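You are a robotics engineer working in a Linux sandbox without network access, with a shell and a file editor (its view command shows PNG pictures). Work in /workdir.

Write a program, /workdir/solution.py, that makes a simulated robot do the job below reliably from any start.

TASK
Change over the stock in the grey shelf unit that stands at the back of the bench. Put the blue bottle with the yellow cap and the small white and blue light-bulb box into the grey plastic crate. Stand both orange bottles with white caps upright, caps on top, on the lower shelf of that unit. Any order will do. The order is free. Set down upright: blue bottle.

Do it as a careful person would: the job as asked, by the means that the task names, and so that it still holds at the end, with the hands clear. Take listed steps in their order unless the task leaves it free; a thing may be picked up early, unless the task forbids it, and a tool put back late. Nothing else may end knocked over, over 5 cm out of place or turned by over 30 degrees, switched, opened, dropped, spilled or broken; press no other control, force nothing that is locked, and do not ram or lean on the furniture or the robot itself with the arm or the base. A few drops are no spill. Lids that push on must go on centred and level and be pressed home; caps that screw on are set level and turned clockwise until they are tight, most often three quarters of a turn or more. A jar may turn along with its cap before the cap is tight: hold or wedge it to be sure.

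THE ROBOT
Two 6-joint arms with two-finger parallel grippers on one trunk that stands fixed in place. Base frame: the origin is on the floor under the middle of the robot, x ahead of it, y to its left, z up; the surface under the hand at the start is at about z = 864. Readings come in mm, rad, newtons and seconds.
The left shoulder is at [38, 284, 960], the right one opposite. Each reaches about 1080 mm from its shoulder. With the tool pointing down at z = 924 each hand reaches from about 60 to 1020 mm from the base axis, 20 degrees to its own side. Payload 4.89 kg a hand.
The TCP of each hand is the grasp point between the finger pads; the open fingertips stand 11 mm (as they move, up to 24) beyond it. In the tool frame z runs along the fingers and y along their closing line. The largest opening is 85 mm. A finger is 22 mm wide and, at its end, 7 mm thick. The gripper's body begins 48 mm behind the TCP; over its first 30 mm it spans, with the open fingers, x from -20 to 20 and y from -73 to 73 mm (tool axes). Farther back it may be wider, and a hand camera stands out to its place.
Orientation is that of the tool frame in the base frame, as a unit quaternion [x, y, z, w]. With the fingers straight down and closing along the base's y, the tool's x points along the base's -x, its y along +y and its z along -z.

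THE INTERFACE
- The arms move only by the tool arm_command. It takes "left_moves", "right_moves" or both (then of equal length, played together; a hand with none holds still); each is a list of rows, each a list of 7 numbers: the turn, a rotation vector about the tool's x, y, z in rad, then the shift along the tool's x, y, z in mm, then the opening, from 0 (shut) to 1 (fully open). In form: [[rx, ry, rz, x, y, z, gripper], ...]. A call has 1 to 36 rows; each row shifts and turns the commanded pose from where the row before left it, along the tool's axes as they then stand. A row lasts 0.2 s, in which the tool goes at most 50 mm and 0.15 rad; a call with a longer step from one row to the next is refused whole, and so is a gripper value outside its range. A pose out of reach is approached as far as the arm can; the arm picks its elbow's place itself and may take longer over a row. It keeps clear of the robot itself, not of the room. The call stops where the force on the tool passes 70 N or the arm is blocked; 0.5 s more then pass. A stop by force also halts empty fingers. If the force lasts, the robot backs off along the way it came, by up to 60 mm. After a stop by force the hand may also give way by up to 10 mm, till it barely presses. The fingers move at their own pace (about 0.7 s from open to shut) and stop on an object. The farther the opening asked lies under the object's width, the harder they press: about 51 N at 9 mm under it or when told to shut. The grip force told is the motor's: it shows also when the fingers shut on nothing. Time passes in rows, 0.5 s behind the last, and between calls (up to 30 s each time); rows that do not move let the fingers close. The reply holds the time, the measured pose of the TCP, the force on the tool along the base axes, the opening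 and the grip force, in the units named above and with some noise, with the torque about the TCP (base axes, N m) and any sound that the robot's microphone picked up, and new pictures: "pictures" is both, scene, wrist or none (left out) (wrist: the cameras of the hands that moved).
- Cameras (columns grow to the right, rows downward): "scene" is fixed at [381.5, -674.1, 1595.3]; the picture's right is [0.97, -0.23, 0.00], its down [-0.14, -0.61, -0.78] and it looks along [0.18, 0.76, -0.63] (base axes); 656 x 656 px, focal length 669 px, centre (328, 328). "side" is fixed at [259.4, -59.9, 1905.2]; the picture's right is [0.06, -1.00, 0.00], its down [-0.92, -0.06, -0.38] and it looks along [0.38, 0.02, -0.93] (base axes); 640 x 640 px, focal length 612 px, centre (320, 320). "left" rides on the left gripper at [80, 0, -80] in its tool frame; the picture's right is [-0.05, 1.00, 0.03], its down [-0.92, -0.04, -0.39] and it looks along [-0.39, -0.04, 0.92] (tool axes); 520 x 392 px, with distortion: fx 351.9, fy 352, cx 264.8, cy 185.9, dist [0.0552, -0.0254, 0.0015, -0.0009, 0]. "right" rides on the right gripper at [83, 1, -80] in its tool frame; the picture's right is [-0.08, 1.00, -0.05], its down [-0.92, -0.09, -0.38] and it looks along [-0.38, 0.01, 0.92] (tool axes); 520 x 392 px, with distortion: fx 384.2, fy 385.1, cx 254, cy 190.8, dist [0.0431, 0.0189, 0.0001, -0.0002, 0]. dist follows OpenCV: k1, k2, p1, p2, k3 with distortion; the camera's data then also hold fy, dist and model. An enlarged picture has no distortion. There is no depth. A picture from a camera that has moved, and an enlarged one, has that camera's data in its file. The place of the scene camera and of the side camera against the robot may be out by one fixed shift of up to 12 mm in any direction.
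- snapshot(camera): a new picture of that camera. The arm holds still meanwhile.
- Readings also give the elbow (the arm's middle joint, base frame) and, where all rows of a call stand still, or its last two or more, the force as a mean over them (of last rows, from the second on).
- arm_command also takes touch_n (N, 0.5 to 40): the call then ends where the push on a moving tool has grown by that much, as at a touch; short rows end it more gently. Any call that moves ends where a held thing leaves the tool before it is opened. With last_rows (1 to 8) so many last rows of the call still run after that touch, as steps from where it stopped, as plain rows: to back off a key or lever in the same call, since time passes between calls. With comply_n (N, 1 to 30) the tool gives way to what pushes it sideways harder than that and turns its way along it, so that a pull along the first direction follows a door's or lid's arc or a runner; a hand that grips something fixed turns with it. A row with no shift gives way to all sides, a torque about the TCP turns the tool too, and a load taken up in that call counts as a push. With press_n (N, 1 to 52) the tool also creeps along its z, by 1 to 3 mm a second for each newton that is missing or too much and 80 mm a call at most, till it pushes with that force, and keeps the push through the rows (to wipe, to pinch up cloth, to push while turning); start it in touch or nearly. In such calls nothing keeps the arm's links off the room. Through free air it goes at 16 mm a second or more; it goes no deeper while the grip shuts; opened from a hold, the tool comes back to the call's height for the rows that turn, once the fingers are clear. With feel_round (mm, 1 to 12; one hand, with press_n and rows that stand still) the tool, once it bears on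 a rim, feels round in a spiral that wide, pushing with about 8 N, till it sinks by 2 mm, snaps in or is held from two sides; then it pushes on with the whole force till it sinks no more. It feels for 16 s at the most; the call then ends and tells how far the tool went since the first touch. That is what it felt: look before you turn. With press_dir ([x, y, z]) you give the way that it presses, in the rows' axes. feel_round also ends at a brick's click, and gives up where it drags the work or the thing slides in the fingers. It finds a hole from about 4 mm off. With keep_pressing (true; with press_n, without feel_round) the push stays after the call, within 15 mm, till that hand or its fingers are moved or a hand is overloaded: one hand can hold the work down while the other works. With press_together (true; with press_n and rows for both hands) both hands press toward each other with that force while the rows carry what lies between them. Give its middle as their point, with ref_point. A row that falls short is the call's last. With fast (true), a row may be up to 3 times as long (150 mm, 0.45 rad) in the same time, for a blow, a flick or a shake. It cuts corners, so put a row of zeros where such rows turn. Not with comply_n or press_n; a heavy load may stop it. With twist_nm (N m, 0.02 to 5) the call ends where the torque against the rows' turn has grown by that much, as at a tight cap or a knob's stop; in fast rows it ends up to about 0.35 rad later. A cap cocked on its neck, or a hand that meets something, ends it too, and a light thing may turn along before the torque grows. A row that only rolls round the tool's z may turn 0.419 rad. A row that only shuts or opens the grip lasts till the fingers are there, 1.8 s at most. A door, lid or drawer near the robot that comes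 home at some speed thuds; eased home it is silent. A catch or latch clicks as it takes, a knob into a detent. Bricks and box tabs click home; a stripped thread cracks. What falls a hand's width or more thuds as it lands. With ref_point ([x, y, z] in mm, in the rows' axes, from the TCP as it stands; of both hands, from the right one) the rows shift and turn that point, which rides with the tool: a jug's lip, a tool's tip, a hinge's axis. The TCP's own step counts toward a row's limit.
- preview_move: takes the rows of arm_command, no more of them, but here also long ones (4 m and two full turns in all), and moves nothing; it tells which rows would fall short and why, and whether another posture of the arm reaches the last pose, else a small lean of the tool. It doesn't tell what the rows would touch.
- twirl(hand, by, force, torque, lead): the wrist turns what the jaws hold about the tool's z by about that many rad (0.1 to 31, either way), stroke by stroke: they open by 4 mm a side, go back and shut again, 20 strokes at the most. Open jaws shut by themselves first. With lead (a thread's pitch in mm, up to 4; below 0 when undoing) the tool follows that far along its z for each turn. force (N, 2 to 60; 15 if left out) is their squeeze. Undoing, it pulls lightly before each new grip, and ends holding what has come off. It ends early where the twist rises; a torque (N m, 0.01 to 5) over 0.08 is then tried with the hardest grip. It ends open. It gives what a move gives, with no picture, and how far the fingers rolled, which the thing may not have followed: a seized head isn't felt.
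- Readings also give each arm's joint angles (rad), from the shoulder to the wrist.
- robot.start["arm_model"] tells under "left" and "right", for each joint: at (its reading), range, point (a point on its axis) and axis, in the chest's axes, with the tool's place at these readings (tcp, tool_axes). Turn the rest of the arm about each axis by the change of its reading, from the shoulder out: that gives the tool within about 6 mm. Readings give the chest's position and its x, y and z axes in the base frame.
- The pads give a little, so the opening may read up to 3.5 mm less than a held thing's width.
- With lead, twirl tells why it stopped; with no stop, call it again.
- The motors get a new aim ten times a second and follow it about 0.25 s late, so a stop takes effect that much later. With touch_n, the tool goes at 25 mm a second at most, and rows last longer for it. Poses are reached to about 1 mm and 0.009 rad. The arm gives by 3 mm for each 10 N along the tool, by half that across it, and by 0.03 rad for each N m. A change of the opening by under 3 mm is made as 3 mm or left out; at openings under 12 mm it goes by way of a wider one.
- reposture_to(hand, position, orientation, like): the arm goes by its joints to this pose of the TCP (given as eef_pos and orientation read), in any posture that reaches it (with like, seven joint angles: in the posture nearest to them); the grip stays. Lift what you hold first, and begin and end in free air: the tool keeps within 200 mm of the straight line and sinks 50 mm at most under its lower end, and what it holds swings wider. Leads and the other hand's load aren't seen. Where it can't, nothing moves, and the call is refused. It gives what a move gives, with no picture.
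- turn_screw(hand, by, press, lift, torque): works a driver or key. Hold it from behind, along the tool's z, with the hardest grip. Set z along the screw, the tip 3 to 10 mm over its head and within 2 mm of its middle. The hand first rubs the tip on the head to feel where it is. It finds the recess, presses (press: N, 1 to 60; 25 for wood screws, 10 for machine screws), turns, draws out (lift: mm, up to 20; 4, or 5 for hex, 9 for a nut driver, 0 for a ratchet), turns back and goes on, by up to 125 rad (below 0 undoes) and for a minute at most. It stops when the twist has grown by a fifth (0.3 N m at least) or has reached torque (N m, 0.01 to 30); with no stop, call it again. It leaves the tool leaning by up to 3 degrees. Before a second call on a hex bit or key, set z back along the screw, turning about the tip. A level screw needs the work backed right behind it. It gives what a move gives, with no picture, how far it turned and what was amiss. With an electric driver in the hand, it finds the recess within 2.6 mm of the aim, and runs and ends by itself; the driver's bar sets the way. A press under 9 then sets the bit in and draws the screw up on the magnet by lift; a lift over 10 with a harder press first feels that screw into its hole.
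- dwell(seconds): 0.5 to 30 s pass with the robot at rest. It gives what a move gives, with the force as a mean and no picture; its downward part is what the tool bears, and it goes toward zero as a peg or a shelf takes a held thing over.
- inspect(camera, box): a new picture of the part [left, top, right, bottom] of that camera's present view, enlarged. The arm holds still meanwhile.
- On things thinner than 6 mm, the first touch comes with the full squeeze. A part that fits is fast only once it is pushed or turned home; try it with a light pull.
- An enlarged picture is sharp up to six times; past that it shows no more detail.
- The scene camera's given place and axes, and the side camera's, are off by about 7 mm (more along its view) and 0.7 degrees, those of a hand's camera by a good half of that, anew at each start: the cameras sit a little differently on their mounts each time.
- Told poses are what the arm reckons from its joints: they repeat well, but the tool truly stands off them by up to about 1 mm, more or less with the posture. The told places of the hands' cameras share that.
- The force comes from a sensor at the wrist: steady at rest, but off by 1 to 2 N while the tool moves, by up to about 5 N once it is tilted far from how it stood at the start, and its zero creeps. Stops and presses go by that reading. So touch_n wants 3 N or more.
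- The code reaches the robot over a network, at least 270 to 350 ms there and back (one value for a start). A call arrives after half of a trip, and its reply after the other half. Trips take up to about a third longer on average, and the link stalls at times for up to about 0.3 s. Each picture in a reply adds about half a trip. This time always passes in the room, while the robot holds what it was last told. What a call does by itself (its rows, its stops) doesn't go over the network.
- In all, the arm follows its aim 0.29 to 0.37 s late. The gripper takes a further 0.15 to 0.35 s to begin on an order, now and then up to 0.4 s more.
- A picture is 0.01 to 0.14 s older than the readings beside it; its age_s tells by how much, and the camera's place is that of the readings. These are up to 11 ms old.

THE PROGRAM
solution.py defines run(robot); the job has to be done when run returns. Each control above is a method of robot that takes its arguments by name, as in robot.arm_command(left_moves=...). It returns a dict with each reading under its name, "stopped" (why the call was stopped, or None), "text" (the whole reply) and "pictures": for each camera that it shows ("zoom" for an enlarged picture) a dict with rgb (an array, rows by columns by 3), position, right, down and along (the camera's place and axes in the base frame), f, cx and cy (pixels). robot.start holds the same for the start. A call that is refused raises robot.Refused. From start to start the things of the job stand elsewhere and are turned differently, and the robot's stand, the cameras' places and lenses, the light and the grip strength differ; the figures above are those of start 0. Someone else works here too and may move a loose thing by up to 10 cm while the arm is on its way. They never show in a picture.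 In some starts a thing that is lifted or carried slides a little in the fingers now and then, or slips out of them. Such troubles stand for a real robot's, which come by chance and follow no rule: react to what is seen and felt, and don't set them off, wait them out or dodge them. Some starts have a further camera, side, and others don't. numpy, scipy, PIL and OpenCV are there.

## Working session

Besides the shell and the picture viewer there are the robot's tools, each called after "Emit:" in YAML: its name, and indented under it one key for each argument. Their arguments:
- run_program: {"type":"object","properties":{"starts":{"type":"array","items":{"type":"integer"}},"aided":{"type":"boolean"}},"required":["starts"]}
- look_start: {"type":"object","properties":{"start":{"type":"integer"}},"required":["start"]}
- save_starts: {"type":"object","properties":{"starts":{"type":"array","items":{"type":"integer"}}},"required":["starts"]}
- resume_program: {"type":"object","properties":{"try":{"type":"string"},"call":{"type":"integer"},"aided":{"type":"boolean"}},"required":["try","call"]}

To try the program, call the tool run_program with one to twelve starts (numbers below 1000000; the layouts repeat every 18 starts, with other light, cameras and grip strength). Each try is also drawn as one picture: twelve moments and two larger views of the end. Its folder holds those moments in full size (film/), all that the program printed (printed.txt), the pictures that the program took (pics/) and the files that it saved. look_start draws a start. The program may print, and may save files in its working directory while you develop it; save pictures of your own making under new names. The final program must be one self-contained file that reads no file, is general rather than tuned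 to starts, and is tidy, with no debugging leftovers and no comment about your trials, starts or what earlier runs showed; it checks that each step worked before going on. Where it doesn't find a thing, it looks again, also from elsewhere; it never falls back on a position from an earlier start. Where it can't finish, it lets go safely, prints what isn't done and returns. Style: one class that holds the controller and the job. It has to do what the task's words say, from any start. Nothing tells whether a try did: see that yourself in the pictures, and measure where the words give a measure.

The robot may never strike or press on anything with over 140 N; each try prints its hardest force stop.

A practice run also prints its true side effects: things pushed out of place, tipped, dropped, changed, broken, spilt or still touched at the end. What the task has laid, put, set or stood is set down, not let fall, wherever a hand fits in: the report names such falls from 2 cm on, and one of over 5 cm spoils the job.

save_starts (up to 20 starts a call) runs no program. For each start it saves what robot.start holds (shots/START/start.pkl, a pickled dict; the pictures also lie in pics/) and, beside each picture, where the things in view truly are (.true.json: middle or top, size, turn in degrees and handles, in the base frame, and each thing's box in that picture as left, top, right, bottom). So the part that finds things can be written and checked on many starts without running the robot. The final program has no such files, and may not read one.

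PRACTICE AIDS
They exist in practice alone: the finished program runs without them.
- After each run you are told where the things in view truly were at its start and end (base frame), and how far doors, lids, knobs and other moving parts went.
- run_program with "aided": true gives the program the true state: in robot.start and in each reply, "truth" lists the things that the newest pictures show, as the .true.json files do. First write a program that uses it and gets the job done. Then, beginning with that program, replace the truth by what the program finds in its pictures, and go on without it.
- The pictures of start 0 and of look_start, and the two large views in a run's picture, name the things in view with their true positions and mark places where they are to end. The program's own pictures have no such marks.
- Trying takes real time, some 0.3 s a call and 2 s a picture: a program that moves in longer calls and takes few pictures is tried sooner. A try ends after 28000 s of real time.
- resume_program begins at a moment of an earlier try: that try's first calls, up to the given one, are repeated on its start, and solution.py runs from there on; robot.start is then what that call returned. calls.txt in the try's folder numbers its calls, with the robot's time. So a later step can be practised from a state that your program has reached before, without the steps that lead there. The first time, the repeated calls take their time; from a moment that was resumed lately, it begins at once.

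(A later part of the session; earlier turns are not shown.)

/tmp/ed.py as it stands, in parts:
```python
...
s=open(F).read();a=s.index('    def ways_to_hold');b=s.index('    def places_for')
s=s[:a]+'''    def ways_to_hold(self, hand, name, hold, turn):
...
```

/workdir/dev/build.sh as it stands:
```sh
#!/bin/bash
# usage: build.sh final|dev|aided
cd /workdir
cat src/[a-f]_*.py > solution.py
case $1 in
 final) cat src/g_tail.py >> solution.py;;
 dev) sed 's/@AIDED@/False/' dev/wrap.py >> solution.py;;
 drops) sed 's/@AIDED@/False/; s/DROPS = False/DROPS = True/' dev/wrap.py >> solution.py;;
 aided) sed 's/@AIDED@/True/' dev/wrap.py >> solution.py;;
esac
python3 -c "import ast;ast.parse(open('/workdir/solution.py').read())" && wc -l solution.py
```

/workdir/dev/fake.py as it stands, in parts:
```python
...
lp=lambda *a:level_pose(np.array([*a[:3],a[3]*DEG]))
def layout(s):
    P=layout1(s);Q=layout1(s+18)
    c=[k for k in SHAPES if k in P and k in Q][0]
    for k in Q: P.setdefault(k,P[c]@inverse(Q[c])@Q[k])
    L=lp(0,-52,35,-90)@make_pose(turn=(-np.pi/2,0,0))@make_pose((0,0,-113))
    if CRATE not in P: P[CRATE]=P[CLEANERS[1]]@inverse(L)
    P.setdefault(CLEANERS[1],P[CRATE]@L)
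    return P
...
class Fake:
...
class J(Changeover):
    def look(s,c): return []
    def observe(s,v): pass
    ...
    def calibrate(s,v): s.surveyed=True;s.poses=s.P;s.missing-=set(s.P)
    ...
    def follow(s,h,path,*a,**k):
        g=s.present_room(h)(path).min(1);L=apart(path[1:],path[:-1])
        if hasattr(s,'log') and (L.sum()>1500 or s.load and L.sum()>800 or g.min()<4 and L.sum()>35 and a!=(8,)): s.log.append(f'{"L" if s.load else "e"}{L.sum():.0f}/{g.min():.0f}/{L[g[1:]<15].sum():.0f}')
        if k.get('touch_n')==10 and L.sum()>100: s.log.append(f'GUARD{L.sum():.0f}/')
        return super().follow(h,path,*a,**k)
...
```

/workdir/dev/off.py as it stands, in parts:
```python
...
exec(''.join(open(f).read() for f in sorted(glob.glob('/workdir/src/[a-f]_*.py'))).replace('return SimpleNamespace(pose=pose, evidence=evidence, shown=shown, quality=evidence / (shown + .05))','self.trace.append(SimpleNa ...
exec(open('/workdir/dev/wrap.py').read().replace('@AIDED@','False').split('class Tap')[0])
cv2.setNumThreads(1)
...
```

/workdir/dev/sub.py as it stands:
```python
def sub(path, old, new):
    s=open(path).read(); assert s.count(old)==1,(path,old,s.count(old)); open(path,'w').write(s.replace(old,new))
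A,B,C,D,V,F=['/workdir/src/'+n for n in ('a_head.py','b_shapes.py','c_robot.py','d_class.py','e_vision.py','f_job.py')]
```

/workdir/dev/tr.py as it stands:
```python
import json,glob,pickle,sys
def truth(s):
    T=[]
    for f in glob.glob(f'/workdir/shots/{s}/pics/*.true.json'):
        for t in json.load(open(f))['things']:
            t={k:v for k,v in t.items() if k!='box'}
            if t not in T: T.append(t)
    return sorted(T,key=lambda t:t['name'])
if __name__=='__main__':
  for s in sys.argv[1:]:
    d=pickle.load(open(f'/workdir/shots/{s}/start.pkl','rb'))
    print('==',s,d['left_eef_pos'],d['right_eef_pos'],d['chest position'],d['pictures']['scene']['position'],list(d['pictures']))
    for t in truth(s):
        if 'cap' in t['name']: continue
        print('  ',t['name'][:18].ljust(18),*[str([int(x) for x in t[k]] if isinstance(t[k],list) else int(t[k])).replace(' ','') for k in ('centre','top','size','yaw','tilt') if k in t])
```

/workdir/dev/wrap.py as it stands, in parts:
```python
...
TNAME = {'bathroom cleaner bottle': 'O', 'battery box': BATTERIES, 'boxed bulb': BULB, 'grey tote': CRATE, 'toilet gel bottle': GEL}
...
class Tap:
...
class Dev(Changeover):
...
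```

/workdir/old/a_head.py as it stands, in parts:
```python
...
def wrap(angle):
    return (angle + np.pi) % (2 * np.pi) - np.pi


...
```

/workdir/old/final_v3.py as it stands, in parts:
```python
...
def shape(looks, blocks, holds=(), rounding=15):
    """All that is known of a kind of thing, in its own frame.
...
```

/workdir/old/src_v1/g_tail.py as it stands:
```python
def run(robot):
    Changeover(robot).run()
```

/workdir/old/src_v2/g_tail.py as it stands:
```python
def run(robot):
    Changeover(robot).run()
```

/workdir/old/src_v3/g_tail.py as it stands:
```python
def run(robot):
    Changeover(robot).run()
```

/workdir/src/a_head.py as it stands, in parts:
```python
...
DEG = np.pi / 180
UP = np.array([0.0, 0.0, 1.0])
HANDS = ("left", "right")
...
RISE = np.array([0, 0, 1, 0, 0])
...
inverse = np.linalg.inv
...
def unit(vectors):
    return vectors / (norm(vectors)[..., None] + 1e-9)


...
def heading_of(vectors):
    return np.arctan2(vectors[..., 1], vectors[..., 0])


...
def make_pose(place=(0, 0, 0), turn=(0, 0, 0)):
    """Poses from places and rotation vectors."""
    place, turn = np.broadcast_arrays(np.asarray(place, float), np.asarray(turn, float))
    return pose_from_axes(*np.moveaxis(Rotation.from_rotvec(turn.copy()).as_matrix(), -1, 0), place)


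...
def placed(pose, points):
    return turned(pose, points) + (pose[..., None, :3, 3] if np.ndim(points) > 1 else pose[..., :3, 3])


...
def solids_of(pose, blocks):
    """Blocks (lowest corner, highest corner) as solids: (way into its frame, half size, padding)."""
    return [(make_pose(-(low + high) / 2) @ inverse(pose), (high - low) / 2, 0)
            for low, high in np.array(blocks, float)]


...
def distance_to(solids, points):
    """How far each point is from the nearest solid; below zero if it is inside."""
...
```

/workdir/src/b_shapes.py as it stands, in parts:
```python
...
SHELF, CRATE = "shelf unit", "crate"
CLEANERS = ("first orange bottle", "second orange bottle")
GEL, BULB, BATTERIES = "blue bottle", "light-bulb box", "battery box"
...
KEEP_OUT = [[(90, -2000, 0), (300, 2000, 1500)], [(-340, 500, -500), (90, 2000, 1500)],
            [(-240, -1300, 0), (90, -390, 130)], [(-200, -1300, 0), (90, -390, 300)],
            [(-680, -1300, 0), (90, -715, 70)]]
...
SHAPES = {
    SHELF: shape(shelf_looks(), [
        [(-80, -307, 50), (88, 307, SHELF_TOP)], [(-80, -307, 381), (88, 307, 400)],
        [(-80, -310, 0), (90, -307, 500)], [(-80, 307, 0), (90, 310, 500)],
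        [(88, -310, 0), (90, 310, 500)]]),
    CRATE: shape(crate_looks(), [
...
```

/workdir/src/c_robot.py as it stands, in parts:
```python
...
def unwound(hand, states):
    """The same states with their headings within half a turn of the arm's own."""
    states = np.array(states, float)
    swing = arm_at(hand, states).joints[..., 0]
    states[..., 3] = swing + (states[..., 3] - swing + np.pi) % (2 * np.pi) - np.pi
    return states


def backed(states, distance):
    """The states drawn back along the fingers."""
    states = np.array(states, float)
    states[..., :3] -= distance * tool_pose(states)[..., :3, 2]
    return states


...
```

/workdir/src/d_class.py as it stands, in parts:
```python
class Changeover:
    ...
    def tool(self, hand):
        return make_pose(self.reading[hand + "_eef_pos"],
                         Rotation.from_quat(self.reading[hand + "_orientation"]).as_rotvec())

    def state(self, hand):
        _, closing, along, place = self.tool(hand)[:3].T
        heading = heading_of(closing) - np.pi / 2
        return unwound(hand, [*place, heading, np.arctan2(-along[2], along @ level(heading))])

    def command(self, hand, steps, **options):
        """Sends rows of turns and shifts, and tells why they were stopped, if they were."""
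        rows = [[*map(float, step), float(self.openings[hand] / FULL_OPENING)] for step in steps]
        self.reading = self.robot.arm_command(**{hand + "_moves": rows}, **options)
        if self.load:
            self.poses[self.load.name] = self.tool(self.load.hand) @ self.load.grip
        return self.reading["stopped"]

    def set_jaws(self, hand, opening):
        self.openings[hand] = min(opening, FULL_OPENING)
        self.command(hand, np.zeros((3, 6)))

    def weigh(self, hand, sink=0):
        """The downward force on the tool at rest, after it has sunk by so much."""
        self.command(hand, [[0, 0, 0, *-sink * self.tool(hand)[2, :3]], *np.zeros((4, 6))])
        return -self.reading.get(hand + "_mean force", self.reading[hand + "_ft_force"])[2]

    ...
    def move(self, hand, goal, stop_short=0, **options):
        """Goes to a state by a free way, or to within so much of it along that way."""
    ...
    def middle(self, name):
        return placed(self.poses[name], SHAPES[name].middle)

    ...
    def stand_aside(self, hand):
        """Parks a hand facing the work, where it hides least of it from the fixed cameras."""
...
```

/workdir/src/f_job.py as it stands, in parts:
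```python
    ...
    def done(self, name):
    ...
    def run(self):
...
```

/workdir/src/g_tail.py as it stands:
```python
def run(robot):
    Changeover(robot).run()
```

View /workdir/pics/see.png

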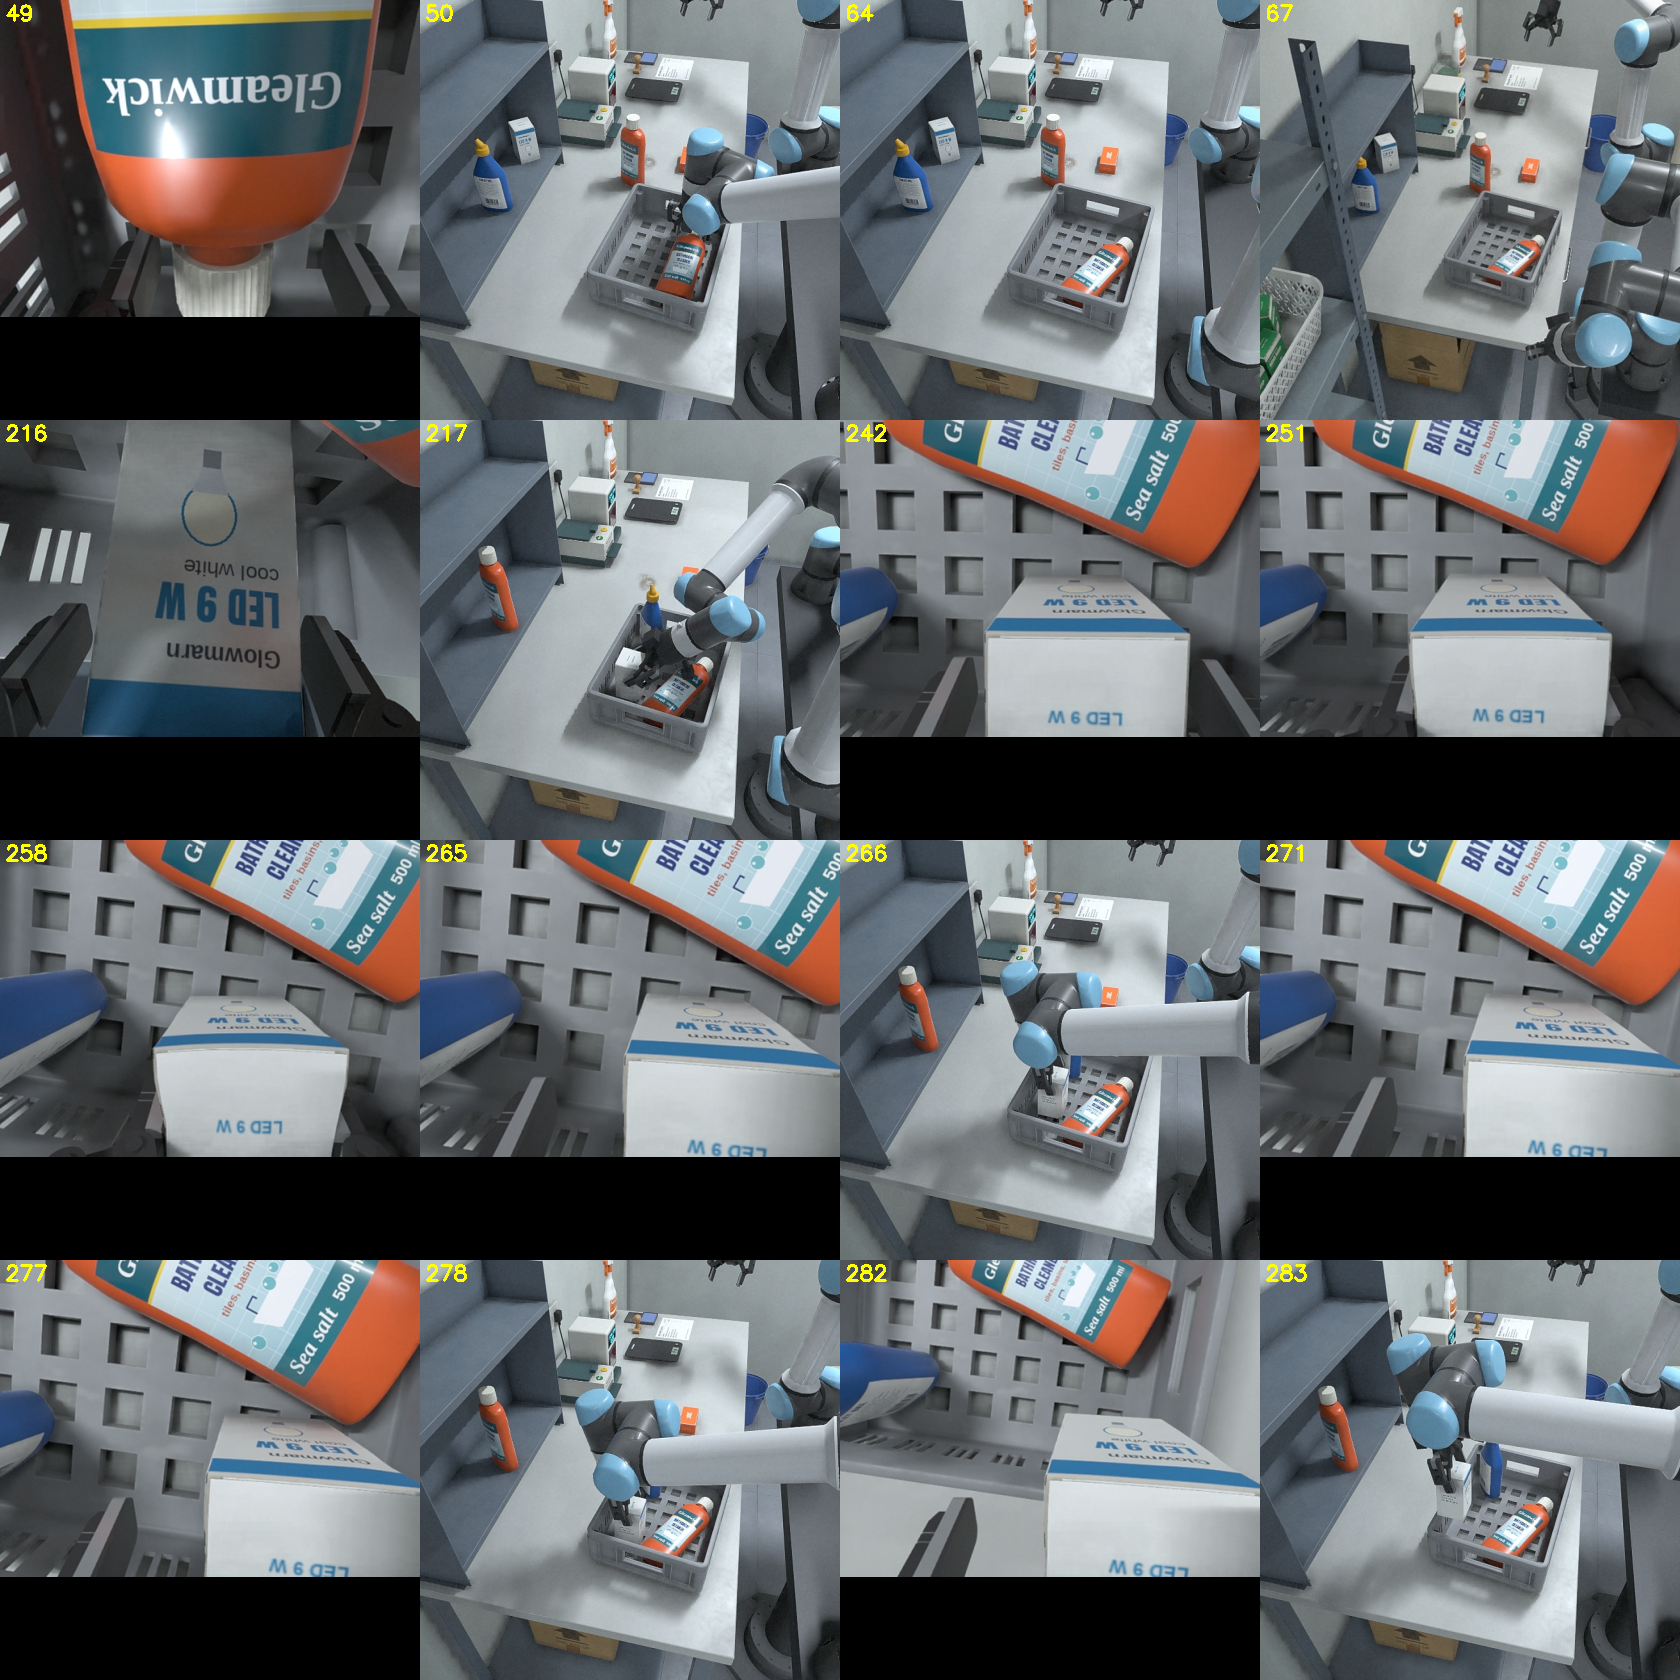

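```bash
cd /workdir; cat dev/mc.py; echo ------; cat dev/grasps.py; echo ------; cat dev/wrap.py; echo -----; cat dev/resume.py; echo ----; cat dev/hist.py
```

```text
import os;os.environ['OMP_NUM_THREADS']=os.environ['OPENBLAS_NUM_THREADS']='1'
import sys,io,contextlib;sys.path.insert(0,'/workdir/dev')
from fake import *
def moved_layout(seed,name):
    r=np.random.default_rng(seed);P=layout(seed%18);P0=P[name]
    for _ in range(500):
        P[name]=make_pose(r.uniform(40,100)*level(np.array(r.uniform(0,7))))@P0@lp(0,0,0,r.uniform(-15,15))
        pts=placed(P[name],SHAPES[name].outline[:,:3]);pts[:,2]=P[name][2,3]+100
        gap=distance_to([s for m in P if m!=name for s in solids_of(P[m],SHAPES[m].blocks)],pts).min();x=placed(inverse(P[SHELF]),pts)[:,0].min()
        if gap>5 and x>(-85 if name in(BULB,GEL) else -660): return P,gap
if __name__=='__main__':
  name=[k for k in SHAPES if k.startswith(sys.argv[1])][0]
  for n in map(int,sys.argv[2:]):
    F=Fake(n%18);j=F.job=J(F);j.P,gap=moved_layout(n,name);B=inverse(j.P[SHELF])@j.P[name];o=io.StringIO()
    with contextlib.redirect_stdout(o): j.run()
    o=o.getvalue();import re;m=[int(x) for x in re.findall(r' m(-\d+)',o)]
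    if VERB: print(o)
    if 'Not done' in o or len(m)>4 or min(m)<-30: print(n,n%18,B[:2,3].round(),'yaw %.0f gap %.0f'%(heading_of(B[:3,0])/DEG%180,gap),m,o.strip().split('\n')[-1][:40]*('Not done' in o),flush=True)
------
import sys;sys.path.insert(0,'/workdir/dev')
from fake import *
n=int(sys.argv[1]);name=[CLEANERS[0],CLEANERS[1],GEL,BULB][int(sys.argv[2])]
F=Fake(n if n<100 else n%12);j=F.job=J(F);j.poses=layout(n) if n<100 else rand_layout(n);j.missing=set();j.surveyed=True
for k in sys.argv[3:]: j.poses.pop([CLEANERS[0],CLEANERS[1],GEL,BULB][int(k)])
for h in HANDS: j.stand_aside(h);print(sd(j.state(h)))
for k,p in j.poses.items(): q=inverse(j.poses[SHELF])@p;print(k,q[:3,3],round(heading_of(q[:3,0])/DEG))
for h in HANDS:
  for g in j.grasps(h,name):
    sp=j.choose_spot(g,True,g.state);L=j.lift_path(g)
    room=j.room(h,g.hold.width,j.obstacles(h,[name]),g)
    print(h,g.hold.point[2],sd(g.state),round(g.merit),sp and (sd(sp.state),round(sp.merit)),len(L),room(L[-1:]).min().round())
------


# ================= development wrapper =================
import pickle, time
np.set_printoptions(suppress=True, precision=1, linewidth=200)
AIDED_MODE = @AIDED@
DROPS = False
sd = lambda s: np.r_[s[:3], s[3:] / DEG].round().astype(int)
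lp = lambda *a: level_pose(np.array([*a[:3], a[3] * DEG]))
TNAME = {'bathroom cleaner bottle': 'O', 'battery box': BATTERIES, 'boxed bulb': BULB, 'grey tote': CRATE, 'toilet gel bottle': GEL}
def true_poses(T, old):
    T = T['things'] if isinstance(T, dict) else T
    P = {}
    for t in T:
        if t['name'] == 'lower display shelf': P[SHELF] = lp(*(np.array(t['top']) - 70 * UP), t['yaw'] + 90)
        k = TNAME.get(t['name'])
        if not k: continue
        c = np.array(t['centre'])
        if k == 'O':
            k = CLEANERS[t['tilt'] > 45]
            if all(n in old for n in CLEANERS): k = min(CLEANERS, key=lambda n: norm(placed(old[n], 113 * UP) - c))
        if 'yaw' not in t:
            if k == BULB and 'corners' in t:
                q = np.array(t['corners']); d = (np.roll(q, 1, 0) - q)[:, :2]
                P[k] = lp(*(c - 57.5 * UP), np.angle((norm(d) * np.exp(4j * heading_of(d))).sum()) / 4 / DEG)
            elif k in old: P[k] = old[k].copy(); P[k][:3, 3] += c - placed(old[k], SHAPES[k].middle)
            continue
        pose = lp(*c, t['yaw']) @ make_pose(turn=(-t['tilt'] * DEG * (t['tilt'] > 60), 0, 0))
        caps = [np.array(u['centre']) - c for u in T if u['name'] == t['name'].replace('bottle', 'cap') and u is not t]
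        caps = [d for d in caps if abs(norm(d) - 101.5) < 4]
        if caps and t['tilt'] > 0:
            z = unit(caps[0]); x = level(np.array(t['yaw'] * DEG)); x = unit(x - z * (x @ z)); pose = pose_from_axes(x, np.cross(z, x), z, c)
        elif t['tilt'] > 0 and k in old: pose[:3, :3] = old[k][:3, :3]
        P[k] = pose @ make_pose((0, 0, -t['size'][2] / 2))
    return P
class Tap:
    def __init__(s, r): s.r = r; s.start = r.start; s.Refused = r.Refused; s.n = 0; s.truth = None
    def __getattr__(s, k):
        def f(**a):
            rep = getattr(s.r, k)(**a); s.n += 1
            if 'truth' in rep and k == 'inspect': s.truth = rep['truth']
            if rep.get('stopped') and not a.get('touch_n', 9) < 5: print(f'   #{s.n} STOP', rep['stopped'][:150])
            for line in rep['text'].split('\n'):
                if 'sound' in line or 'heard' in line or 'thud' in line or 'short by' in line: print(f'   #{s.n}', line[:150])
            return rep
        return f
class Dev(Changeover):
    def make_view(s, camera, picture):
        tp = true_poses(s.robot.truth, s.poses) if s.robot.truth else {}
        pic = dict(picture, rgb=cv2.imencode('.png', picture['rgb'])[1])
        pickle.dump(dict(camera=camera, picture=pic, reading={k: v for k, v in s.reading.items() if k not in ('pictures', 'truth')}, truth=tp, raw=s.robot.truth, poses=dict(s.poses), mounts=dict(s.mounts), missing=set(s.missing),
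                         load=s.load and dict(name=s.load.name, hand=s.load.hand, grip=s.load.grip), call=s.robot.n, group=s.group, surveyed=s.surveyed), s.file); s.file.flush()
        v = SimpleNamespace() if AIDED_MODE else super().make_view(camera, picture)
        v.truth = tp
        return v
    def look(s, cameras):
        s.group += 1
        return super().look(cameras)
    def diff(s, n, a, b):
        pt = s.load.hold.point if s.load and s.load.name == n else SHAPES[n].middle
        dy = (heading_of(b[:3, 0]) - heading_of(a[:3, 0])) / DEG; m = 90 if n == BULB else 180
        return placed(b, pt) - placed(a, pt), np.arccos(np.clip(a[:3, 2] @ b[:3, 2], -1, 1)) / DEG, (dy + m / 2) % m - m / 2
    def observe(s, views):
        old = dict(s.poses); tp = {}; was = set(s.missing)
        for v in views: tp.update(v.truth)
        if AIDED_MODE:
            s.poses.update(tp); s.missing -= set(tp)
            if s.load: s.load.grip = inverse(s.tool(s.load.hand)) @ s.poses[s.load.name]
        else: super().observe(views)
        if was != s.missing: print(f'   g{s.group} missing', s.missing)
        for tag, ref, lim in (('moved', old, 12), ('ERROR', tp, 5)):
            for n in ref:
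                if n in s.poses:
                    d, a, y = s.diff(n, ref[n], s.poses[n])
                    if (norm(d) > lim or a > lim - 1 or abs(y) > lim + 2) and not (tag == 'ERROR' and n == BULB and s.holding(n)): print(f'   g{s.group} #{s.robot.n} {tag} {n[:7]}{"*" if s.load and s.load.name == n else ""} {d} tilt {a:.1f} yaw {y:.0f}')
    def locate(s, name, views, *a, **k):
        if AIDED_MODE: s.observe(views)
        else: return super().locate(name, views, *a, **k)
    def calibrate(s, views):
        if AIDED_MODE: return s.observe(views)
        super().calibrate(views)
        if s.missing: print('   not found', s.missing)
    def transfer(s, g):
        print(f'#{s.robot.n} g{s.group} {g.name[:5]} {g.hand[0]} z{g.hold.point[2]} m{g.merit:.0f}' + f' turn {g.turn/DEG:.0f}' * bool(g.turn))
        super().transfer(g)
    def follow(s, hand, path, *a, **k):
        if s.load and s.drops and s.load.name in s.drops and not k:
            run = np.cumsum(norm(np.diff(path[:, :3], axis=0)))
            if run[-1] < s.drops[s.load.name]: s.drops[s.load.name] -= run[-1]
            else:
                i = max(2, int((run < s.drops.pop(s.load.name)).sum())); super().follow(hand, path[:i], *a)
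                n = s.load.name; print('   DROP', n[:5], '#', s.robot.n, s.middle(n), 'h %.0f' % (s.poses[n] - s.settled(n, s.poses[n][None])[0])[2, 3])
                w = s.openings[hand]; s.set_jaws(hand, s.load.opening); s.set_jaws(hand, w)
                return 'left the tool'
        return super().follow(hand, path, *a, **k)
    def check_grip(s):
        h = s.load.hand; r = s.reading; n = s.robot.n
        try: super().check_grip()
        finally:
            if s.robot.n != n: print(f'   slack #{n}+{s.robot.n - n}', r[h + '_grip_width'], r[h + '_grip_force'], '>', s.reading[h + '_grip_width'], s.reading[h + '_grip_force'])
    def pick(s, g):
        super().pick(g)
        if g.name == BULB and not 4 < s.reading[g.hand + '_grip_force'] < 8: print('   w', s.reading[g.hand + '_grip_width'], 'N', s.reading[g.hand + '_grip_force'])
    def let_go(s):
        n = s.robot.n; g = s.load; before = s.poses[g.name]; super().let_go()
        aside = placed(inverse(s.tool(g.hand)) @ s.poses[g.name], g.hold.point)[1]
        if s.robot.n - n > 7 or abs(aside) > 6 or g.name in s.missing: print(f'   let go #{n}+{s.robot.n - n} aside {aside:.1f}', s.missing)
    def set_down(s, *a):
        h = s.load.hand; z = s.state(h)[2]; f = s.reading[h + '_ft_force']; n = s.robot.n
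        try: super().set_down(*a)
        finally:
            if s.robot.n - n != 3 or abs(s.state(h)[2] - z + 13) > 3.5: print(f'   set down #{s.robot.n} ({s.robot.n - n}) dz {s.state(h)[2] - z:.1f} dF {np.subtract(s.reading[h + "_ft_force"], f)}')
def run(robot):
    j = Dev(Tap(robot)); j.group = 0; r = np.random.default_rng(int(abs(robot.start['left_eef_pos'][0]) * 10)); j.drops = {n: r.uniform(25, 170) for n in r.choice(STOCK, 2, replace=False)} if DROPS else {}; j.file = open('log.pkl', 'wb'); t = time.time(); c = time.process_time()
    pickle.dump(robot.start, j.file)
    try: j.run()
    finally: j.file.close(); print(f'calls {j.robot.n} robot {j.reading["t"]:.0f} real {time.time() - t:.0f} cpu {time.process_time() - c:.0f}')
-----
"""resume.py run group hold 'code': solution.py that restores the state logged at a group and runs code"""
exec(open('/workdir/dev/off.py').read())
st,L=load(sys.argv[1]);e=[e for e in L if e['group']==int(sys.argv[2])][0]
for p in st['pictures'].values(): p['rgb']=p['rgb'].shape
os.system('/workdir/dev/build.sh dev')
open('/workdir/solution.py','a').write(f'''
def run(robot):
    st, e = pickle.loads({pickle.dumps((st,{k:e[k] for k in ('poses','mounts','load')}))!r})
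    for p in st['pictures'].values(): p['rgb'] = np.zeros(p['rgb'])
    t = Tap(robot); t.start = st; j = Dev(t); j.reading = robot.start; j.group = 0; j.drops = {{}}; j.file = open('log.pkl', 'wb'); pickle.dump(st, j.file)
    j.poses, j.mounts, j.missing, j.surveyed = e['poses'], e['mounts'], set(SHAPES) - set(e['poses']), True
    j.openings = {{h: min(j.reading[h + '_grip_width'], 85) for h in HANDS}}
    if e['load']:
        g = j.load = SimpleNamespace(**e['load']); g.hold = SHAPES[g.name].holds[{sys.argv[3]}]; g.opening = min(g.hold.width + 30, 85); j.openings[g.hand] = g.hold.squeeze; j.poses[g.name] = j.tool(g.hand) @ g.grip
    {sys.argv[4]}
''')
----
"""hist.py run name [g0 g1]: estimate of a thing before each group"""
exec(open('/workdir/dev/off.py').read())
st,L=load(sys.argv[1]);n=[k for k in SHAPES if k.startswith(sys.argv[2])][0];last=None;J=job(st)
g0,g1=map(int,sys.argv[3:5]) if len(sys.argv)>3 else (0,999)
for e in L:
    if e['group']==last or not g0<=e['group']<=g1: continue
    last=e['group'];J.reading=e['reading'];P=e['poses'].get(n)
    print('g%d #%d'%(last,e['call']),'L',sd(J.state('left')),'R',sd(J.state('right')),None if P is None else (placed(P,SHAPES[n].middle).round(),round(heading_of(P[:3,0])/DEG),round(np.arccos(min(1,P[2,2]))/DEG)),e['load'] and e['load']['name'][:5],'w%.0f %.0f'%(e['reading']['left_grip_width'],e['reading']['right_grip_width']),'MISS'*(n in e['missing']))
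```

```bash
cd /workdir; cat > dev/fall.py <<'E'
"""fall.py thing region seeds...: can a fallen thing be brought to its place?"""
import os;os.environ['OMP_NUM_THREADS']=os.environ['OPENBLAS_NUM_THREADS']='1'
import sys,io,contextlib,re;sys.path.insert(0,'/workdir/dev')
from fake import *
def fallen(seed,name,region):
    r=np.random.default_rng(seed);U=r.uniform;P=layout(seed%18);S=P[SHELF]
    if name!=CLEANERS[1]:
        y=max((-240,240,0,120,-120),key=lambda y:min(abs(placed(inverse(S),P[k][:3,3])[1]-y) for k in(GEL,BULB)))
        P[CLEANERS[1]]=S@lp(-15,y,70,90)
    if name==GEL: P[BULB]=P[CRATE]@lp(75*r.choice([-1,1]),U(-35,35),12,U(0,90))
    for _ in range(5000):
        base={'crate':P[CRATE]@lp(U(-120,120),U(-90,90),12,U(0,360)),'bench':S@lp(U(-500,-100),U(-350,250),0,U(0,360)),'shelf':S@lp(U(-65,50),U(-250,250),70,U(0,360))}[region]
        P[name]=base@make_pose((0,0,30 if name==BULB else 22.5),(-np.pi/2,0,0))@make_pose(-SHAPES[name].middle)
        pts=placed(P[name],SHAPES[name].outline[:,:3]);pts[:,2]=P[name][2,3]
        if distance_to([s for m in P if m!=name for s in solids_of(P[m],SHAPES[m].blocks)]+solids_of(S,KEEP_OUT),pts).min()>1: return P
class K(J):
    def survey(s):
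        s.calibrate(0)
        for h in HANDS: s.stand_aside(h)
if __name__=='__main__':
  name=[k for k in SHAPES if k.startswith(sys.argv[1])][0];region=sys.argv[2];bad=0;t=time.time()
  for n in map(int,sys.argv[3:]):
    F=Fake(n%18);j=F.job=K(F);j.P=fallen(n,name,region);B=inverse(j.P[CRATE if region=='crate' else SHELF])@j.P[name];o=io.StringIO()
    real=j.to_do;j.to_do=lambda:[] if j.done(name) else real()
    with contextlib.redirect_stdout(o): j.run()
    o=o.getvalue();m=[int(x) for x in re.findall(r' m(-\d+)',o)]
    if VERB: print(o)
    if 'Not done' in o: bad+=1;print(f'  {n}/{n%18} foot',B[:2,3].round(),'top',placed(B,2*SHAPES[name].middle)[:2].round(),m,flush=True)
  print(name,region,'failed',bad,'of',len(sys.argv)-3,'%.0f s'%(time.time()-t))
E
(python3 dev/fall.py second crate $(seq 0 17) > /tmp/f1.txt 2>&1 &  python3 dev/fall.py second bench $(seq 0 17) > /tmp/f2.txt 2>&1; wait); cat /tmp/f1.txt /tmp/f2.txt
```

```text
  4/4 foot [  89. -112.] top [123. 116.] [-12, -20, -9]
  7/7 foot [-83.  53.] top [144.  90.] [-19, -10, -29]
  14/14 foot [118.  68.] top [-112.   81.] [-19, -9, -31, -20, -20, -20, -20, -20, -20, -20, -20, -20, -20, -20, -20, -20, -20, -20]
second orange bottle crate failed 3 of 18 223 s
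  0/0 foot [-271. -315.] top [ -43. -345.] [-8, -10, -9]
  2/2 foot [-184.  212.] top [-411.  246.] [-8, -15, -10]
  8/8 foot [-112.  261.] top [-257.   83.] [-10, -9, -27]
  12/12 foot [-200.  120.] top [-43. 288.] [-8, -14, -9]
  14/14 foot [-190.  145.] top [-122.  -75.] [-9, -9, -8]
  15/15 foot [-160. -182.] top [-113.   43.] [-9, -12, -10]
second orange bottle bench failed 6 of 18 153 s
```

```bash
cd /workdir; ( (python3 dev/fall.py blue crate $(seq 0 11); python3 dev/fall.py blue bench $(seq 0 11);  python3 dev/fall.py light bench $(seq 0 11) ) > /tmp/f1.txt 2>&1 &  (python3 dev/fall.py second shelf $(seq 0 5); python3 dev/fall.py blue shelf $(seq 0 5); python3 dev/fall.py light shelf $(seq 0 11)) > /tmp/f2.txt 2>&1; wait); cat /tmp/f1.txt /tmp/f2.txt
```

```text
  2/2 foot [-103.   53.] top [109.  88.] [-10, -16, -14, -14, -14, -14, -14, -14, -14, -14, -14, -14, -14, -14, -14, -14, -14, -14]
  4/4 foot [-101.  -44.] top [ 104. -110.] [-9, -14, -13, -13, -13, -13, -13, -13, -13, -13, -13, -13, -13, -13, -13, -13, -13, -13]
  5/5 foot [-94. 112.] top [-125. -101.] [-10]
blue bottle crate failed 3 of 12 121 s
  6/6 foot [-292. -141.] top [ -91. -216.] [-8]
  10/10 foot [-234. -260.] top [ -19. -266.] [-9]
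  11/11 foot [-101.  143.] top [-274.  270.] [-9]
blue bottle bench failed 3 of 12 50 s
light-bulb box bench failed 0 of 12 35 s
  0/0 foot [-74. 293.] top [-15.  70.] [-8, -10, -9]
  1/1 foot [-157.  238.] top [ 73. 250.] [-9, -12, -8]
  3/3 foot [  2. -36.] top [  -5. -266.] [-9, -9, -10]
  5/5 foot [-147. -126.] top [ 71. -55.] [-8, -11, -11]
second orange bottle shelf failed 4 of 6 76 s
  0/0 foot [44. 50.] top [ 41. 265.] [-9, -16]
  1/1 foot [-87. 231.] top [-36.  22.] [-8, -18]
  2/2 foot [-88. -23.] top [ 76. 116.] [-14]
  3/3 foot [-63.  53.] top [ -41. -161.] [-11]
  4/4 foot [  8. 194.] top [-25. -18.] [-22]
  5/5 foot [-91. 188.] top [49. 25.] [-16]
blue bottle shelf failed 6 of 6 49 s
  1/1 foot [  20. -136.] top [ -46. -230.] [-9, -9]
  3/3 foot [48. 99.] top [ 27. -14.] [-8, -14]
  5/5 foot [35.  4.] top [  30. -111.] [-9, -12]
  11/11 foot [ 21. 143.] top [30. 28.] [-9, -15]
light-bulb box shelf failed 4 of 12 140 s
```

```bash
cd /workdir; cat > solution.py <<'E'
def run(robot):
    s = robot.start
    print(s['text'][:900])
    for c in ('left', 'scene', 'side'):
        robot.snapshot(camera=c)
    robot.inspect(camera='scene', box=[280, 150, 560, 480])
E
```

```text
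(no output)
```

Emit:
resume_program:
  try: "041_start5054"
  call: 56

```text
start 5054: the program ran to its end; ended at 152 s after 4 calls; force stops 0; side effects: bath cleaner/cap is still touched; picture: runs/042_start5054/film.png
truly, at the start (base frame, mm): bathroom cleaner bottle middle [446.0, 175.0, 898.0], turned 172.0 degrees; lower display shelf top [967.0, 122.0, 934.0], turned -90.0 degrees; boxed bulb middle [968.0, -110.0, 991.0], turned -138.0 degrees; tote top [498.0, 168.0, 876.0], turned -98.0 degrees; toilet gel bottle middle [955.0, 122.0, 1028.0], turned 3.0 degrees; bathroom cleaner bottle middle [645.0, -144.0, 977.0], turned 151.0 degrees; bathroom cleaner cap middle [645.0, -144.0, 1078.0], turned 151.0 degrees; bathroom cleaner cap middle [432.0, 75.0, 898.0], turned 172.0 degrees; grey tote middle [498.0, 168.0, 919.0], turned -98.0 degrees; battery box middle [484.0, -268.0, 884.0], turned -90.0 degrees
truly, at the end (base frame, mm): bathroom cleaner bottle middle [458.0, 210.0, 968.0], turned 171.0 degrees; lower display shelf top [967.0, 122.0, 934.0], turned -90.0 degrees; boxed bulb middle [968.0, -110.0, 991.0], turned -138.0 degrees; toilet gel bottle middle [955.0, 122.0, 1028.0], turned 3.0 degrees; bathroom cleaner bottle middle [645.0, -144.0, 977.0], turned 151.0 degrees; bathroom cleaner cap middle [449.0, 137.0, 1038.0], turned 171.0 degrees; grey tote middle [498.0, 168.0, 919.0], turned -98.0 degrees; left bench drawer middle [470.0, 46.0, 744.0], slid to 0.0 (shut 0.0, open 330.0); bathroom cleaner cap middle [645.0, -144.0, 1078.0], turned 151.0 degrees; kitchen scale middle [680.0, -735.0, 873.0], turned -90.0 degrees; clear key middle [797.0, -381.0, 966.0], slid to -0.0 (shut 0.0, open 2.0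)
truly, parts that move: print key slides from 0 (shut) to 2 (open) mm: -0 at the start, -0 to -0 on the way, -0 at the end; clear key slides from 0 (shut) to 2 (open) mm: -0 at the start, -0 to -0 on the way, -0 at the end; labeller roll lid turns from 0 (shut) to 105 (open) degrees: -0 at the start, -0 to -0 on the way, -0 at the end; left bench drawer slides from 0 (shut) to 330 (open) mm: 0 at the start, 0 to 0 on the way, 0 at the end; order carton front flap turns from -90 (shut) to 60 (open) degrees: 6 at the start, 6 to 6 on the way, 6 at the end
t: 149.0
left_eef_pos: [450.8, 156.8, 1057.4]
left_orientation: [0.695, 0.604, -0.293, 0.257]
left_ft_force: [-1.7, 0.4, -2.6]
left_moment: [-0.12, -0.08, 0.19]
left_grip_width: 33.9
left_grip_force: 49.7
left_joint angles: [-0.105, -0.152, 0.0, 2.061, 1.669, 0.798, -1.915]
left_elbow: [-2.9, 406.1, 1380.1]
right_eef_pos: [530.3, -591.4, 1228.7]
right_orientation: [-0.565, 0.768, 0.178, 0.242]
right_ft_force: [-0.5, 0.2, 0.1]
right_moment: [-0.02, -0.04, -0.07]
right_grip_width: 85.1
right_grip_force: 0.1
right_joint angles: [-0.874, 0.073, 0.0, 1.297, 1.005, 1.068, -2.238]
right_elbow: [84.8, -439.0, 1384.0]
left joints allow a turn about the tool's z of: [1.047, -4.887]
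chest position: [0.1, -0.0, 959.8]
chest axes: [[1.0, 0.0, 0.0], [0.0, 1.0, 0.0], [0.0, 0.0, 1.0]]
```

Emit:
resume_program:
  try: "041_start5054"
  call: 57

```text
start 5054: the program ran to its end; ended at 156 s after 4 calls; force stops 0; side effects: bath cleaner was dropped, not set down; picture: runs/043_start5054/film.png
truly, at the start (base frame, mm): bathroom cleaner bottle middle [446.0, 175.0, 898.0], turned 172.0 degrees; lower display shelf top [967.0, 122.0, 934.0], turned -90.0 degrees; boxed bulb middle [968.0, -110.0, 991.0], turned -138.0 degrees; tote top [498.0, 168.0, 876.0], turned -98.0 degrees; toilet gel bottle middle [955.0, 122.0, 1028.0], turned 3.0 degrees; bathroom cleaner bottle middle [645.0, -144.0, 977.0], turned 151.0 degrees; bathroom cleaner cap middle [645.0, -144.0, 1078.0], turned 151.0 degrees; bathroom cleaner cap middle [432.0, 75.0, 898.0], turned 172.0 degrees; grey tote middle [498.0, 168.0, 919.0], turned -98.0 degrees; battery box middle [484.0, -268.0, 884.0], turned -90.0 degrees
truly, at the end (base frame, mm): bathroom cleaner bottle middle [452.0, 199.0, 898.0], turned 152.0 degrees; lower display shelf top [967.0, 122.0, 934.0], turned -90.0 degrees; boxed bulb middle [968.0, -110.0, 991.0], turned -138.0 degrees; toilet gel bottle middle [955.0, 122.0, 1028.0], turned 3.0 degrees; bathroom cleaner bottle middle [645.0, -144.0, 977.0], turned 151.0 degrees; grey tote middle [497.0, 168.0, 919.0], turned -98.0 degrees; bathroom cleaner cap middle [403.0, 110.0, 898.0], turned 152.0 degrees; bathroom cleaner cap middle [645.0, -144.0, 1078.0], turned 151.0 degrees; left bench drawer middle [470.0, 46.0, 744.0], slid to 0.0 (shut 0.0, open 330.0); kitchen scale middle [680.0, -735.0, 873.0], turned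 -90.0 degrees; clear key middle [797.0, -381.0, 966.0], slid to -0.0 (shut 0.0, open 2.0)
truly, parts that move: left bench drawer slides from 0 (shut) to 330 (open) mm: 0 at the start, 0 to 0 on the way, 0 at the end; clear key slides from 0 (shut) to 2 (open) mm: -0 at the start, -0 to -0 on the way, -0 at the end
t: 153.8
left_eef_pos: [457.2, 202.2, 1109.8]
left_orientation: [0.653, 0.569, -0.376, 0.329]
left_ft_force: [-1.6, 0.9, 0.7]
left_moment: [0.06, -0.08, 0.19]
left_grip_width: 0.0
left_grip_force: 36.1
left_joint angles: [-0.297, -0.136, 0.0, 1.943, 1.178, 0.665, -2.318]
left_elbow: [7.1, 396.1, 1381.1]
right_eef_pos: [530.2, -591.5, 1228.7]
right_orientation: [-0.565, 0.768, 0.178, 0.242]
right_ft_force: [-1.3, 0.6, 0.0]
right_moment: [-0.04, -0.14, -0.14]
right_grip_width: 85.1
right_grip_force: 0.1
right_joint angles: [-0.874, 0.073, 0.0, 1.297, 1.005, 1.068, -2.238]
right_elbow: [84.8, -439.0, 1384.0]
left joints allow a turn about the tool's z of: [0.698, -5.236]
chest position: [-0.0, -0.0, 959.8]
chest axes: [[1.0, 0.0, 0.0001], [0.0, 1.0, 0.0], [-0.0001, 0.0, 1.0]]
heard: thud
stopped in row 21 (left hand): the held thing left the tool; the commanded pose is now the measured one
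```

```bash
cd /workdir; cp old/final_v3.py solution.py; ls runs/042_start5054/pics; python3 - <<'E'
import cv2,glob,numpy as np
fs=sorted(glob.glob('/workdir/runs/042_start5054/pics/*.png'))
fs=[f for f in fs if 'left' in f][-1:]+[f for f in fs if 'zoom' in f]
ims=[cv2.imread(f) for f in fs];ims=[cv2.resize(i,None,fx=520/i.shape[0],fy=520/i.shape[0]) for i in ims]
cv2.imwrite('/workdir/pics/see.png',np.hstack(ims))
E
```

```text
074_left.json
074_left.png
075_scene.json
075_scene.png
076_side.json
076_side.png
077_zoom.json
077_zoom.png
```

View /workdir/pics/see.png

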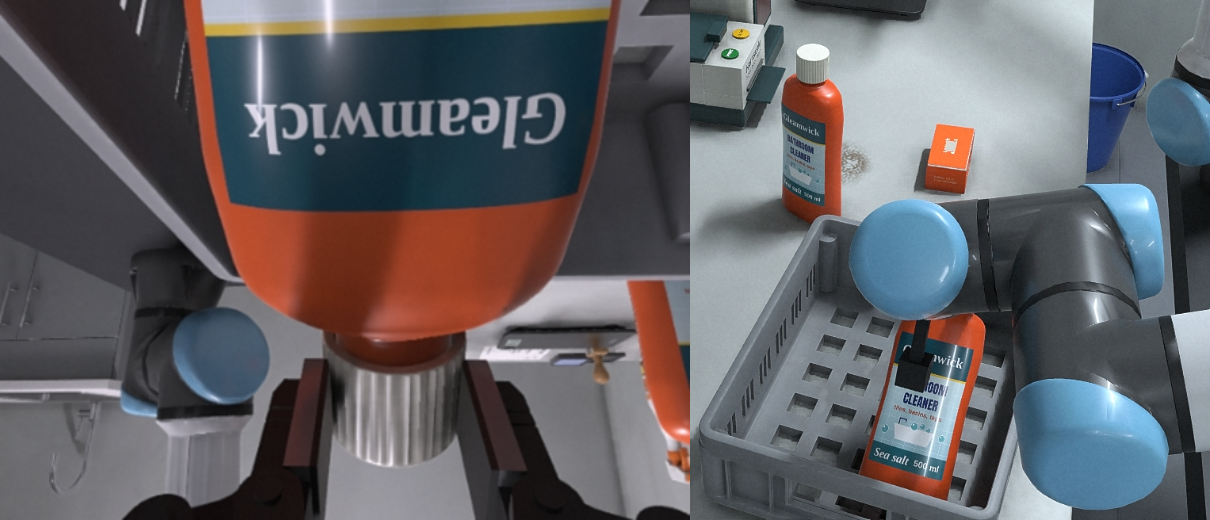

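```bash
cd /workdir; cat > dev/res2.sh <<'E'
#!/bin/bash
# res2.sh < code : aided solution that takes the true poses and runs code (indented by 4)
cd /workdir; dev/build.sh aided
cat >> solution.py <<'F'
def run(robot):
    st = dict(robot.start); st['pictures'] = {}
    for c in ('scene', 'right', 'left', 'side'):
        try: st['pictures'].update(robot.snapshot(camera=c)['pictures'])
        except robot.Refused: pass
    t = Tap(robot); t.start = st; j = Dev(t); j.group = 0; j.drops = {}; j.file = open('log.pkl', 'wb'); pickle.dump(st, j.file)
    j.surveyed = True; j.openings = {h: min(j.reading[h + '_grip_width'], 85) for h in HANDS}
    j.observe(j.look(j.cameras))
    def tell(tag, *names):
        j.observe(j.look(j.fixed_cameras))
        print(tag, *[(n[:5], j.middle(n).round(), round(heading_of(j.poses[n][:3, 0]) / DEG)) for n in names])
F
cat >> solution.py
E
chmod +x dev/res2.sh; dev/res2.sh <<'E'
    n = CLEANERS[1]; h = 'left'; tell('start', n, CRATE)
    j.set_jaws(h, 0)
    for force, pitch, way in ((6, 90, 1), (12, 90, -1), (20, 90, 1), (12, 60, -1)):
        P = j.poses[n]; side = unit(np.cross(UP, P[:3, 2])) * way
        top = placed(P, 150 * UP) + 22 * UP
        s = unwound(h, backed(np.r_[top + 12 * UP, heading_of(P[:3, 2]) + (np.pi / 2 if pitch < 90 else 0), pitch * DEG], 25))
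        j.move(h, s)
        st = j.follow(h, np.linspace(s, s - 25 * RISE, 10), 1.5, touch_n=3)
        print('touch', st and st[:30], (j.state(h) - s)[2].round(1), j.reading[h + '_ft_force'])
        T = j.tool(h)[:3, :3]
        st = j.command(h, np.vstack([np.zeros((4, 6)), [[0, 0, 0, *(4 * side @ T)]] * 12]), press_n=force, press_dir=[*map(float, -UP @ T)])
        print('drag', force, pitch, st, (j.state(h) - s)[:3].round(1), j.reading[h + '_ft_force'])
        j.weigh(h, -20)
        tell('after', n, CRATE); print('   point moved', (placed(j.poses[n], 150 * UP) - placed(P, 150 * UP)).round())
E
```

```text
1489 solution.py
```

Emit:
resume_program:
  try: "041_start5054"
  call: 63
  aided: true

```text
start 5054: the program crashed; ended at 173 s after 10 calls; force stops 0; side effects: bath cleaner was dropped, not set down; picture: runs/044_start5054/film.png
truly, at the start (base frame, mm): bathroom cleaner bottle middle [446.0, 175.0, 898.0], turned 172.0 degrees; lower display shelf top [967.0, 122.0, 934.0], turned -90.0 degrees; boxed bulb middle [968.0, -110.0, 991.0], turned -138.0 degrees; tote top [498.0, 168.0, 876.0], turned -98.0 degrees; toilet gel bottle middle [955.0, 122.0, 1028.0], turned 3.0 degrees; bathroom cleaner bottle middle [645.0, -144.0, 977.0], turned 151.0 degrees; bathroom cleaner cap middle [645.0, -144.0, 1078.0], turned 151.0 degrees; bathroom cleaner cap middle [432.0, 75.0, 898.0], turned 172.0 degrees; grey tote middle [498.0, 168.0, 919.0], turned -98.0 degrees; battery box middle [484.0, -268.0, 884.0], turned -90.0 degrees
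truly, at the end (base frame, mm): bathroom cleaner bottle middle [452.0, 199.0, 898.0], turned 152.0 degrees; lower display shelf top [967.0, 122.0, 934.0], turned -90.0 degrees; boxed bulb middle [968.0, -110.0, 991.0], turned -138.0 degrees; tote top [497.0, 168.0, 876.0], turned -98.0 degrees; toilet gel bottle middle [955.0, 122.0, 1028.0], turned 3.0 degrees; bathroom cleaner bottle middle [645.0, -144.0, 977.0], turned 151.0 degrees; kitchen scale middle [680.0, -735.0, 873.0], turned -90.0 degrees; clear key middle [797.0, -381.0, 966.0], slid to -0.0 (shut 0.0, open 2.0)
truly, parts that move: left bench drawer slides from 0 (shut) to 330 (open) mm: 0 at the start, 0 to 0 on the way, 0 at the end; clear key slides from 0 (shut) to 2 (open) mm: -0 at the start, -0 to -0 on the way, -0 at the end
   g1 missing {'crate', 'battery box'}
Traceback (most recent call last):
  File "solution.py", line 1501, in run
    n = CLEANERS[1]; h = 'left'; tell('start', n, CRATE)
                                 ~~~~^^^^^^^^^^^^^^^^^^^
  File "solution.py", line 1500, in tell
    print(tag, *[(n[:5], j.middle(n).round(), round(heading_of(j.poses[n][:3, 0]) / DEG)) for n in names])
                         ~~~~~~~~^^^
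  File "solution.py", line 649, in middle
    return placed(self.poses[name], SHAPES[name].middle)
                  ~~~~~~~~~~^^^^^^
KeyError: 'crate'
```

```bash
cd /workdir; python3 - <<'E'
exec(open('/workdir/dev/sub.py').read())
sub('/workdir/dev/wrap.py',"        k = TNAME.get(t['name'])","        if t['name'] == 'tote' and 'top' in t: P[CRATE] = lp(*(np.array(t['top']) - 12 * UP), t['yaw'])\n        k = TNAME.get(t['name'])")
E
sed -n '/n = CLEANERS\[1\]; h = .left.; tell/,$p' runs/044_start5054/solution.py > /tmp/drag.txt; dev/res2.sh < /tmp/drag.txt
```

```text
1490 solution.py
```

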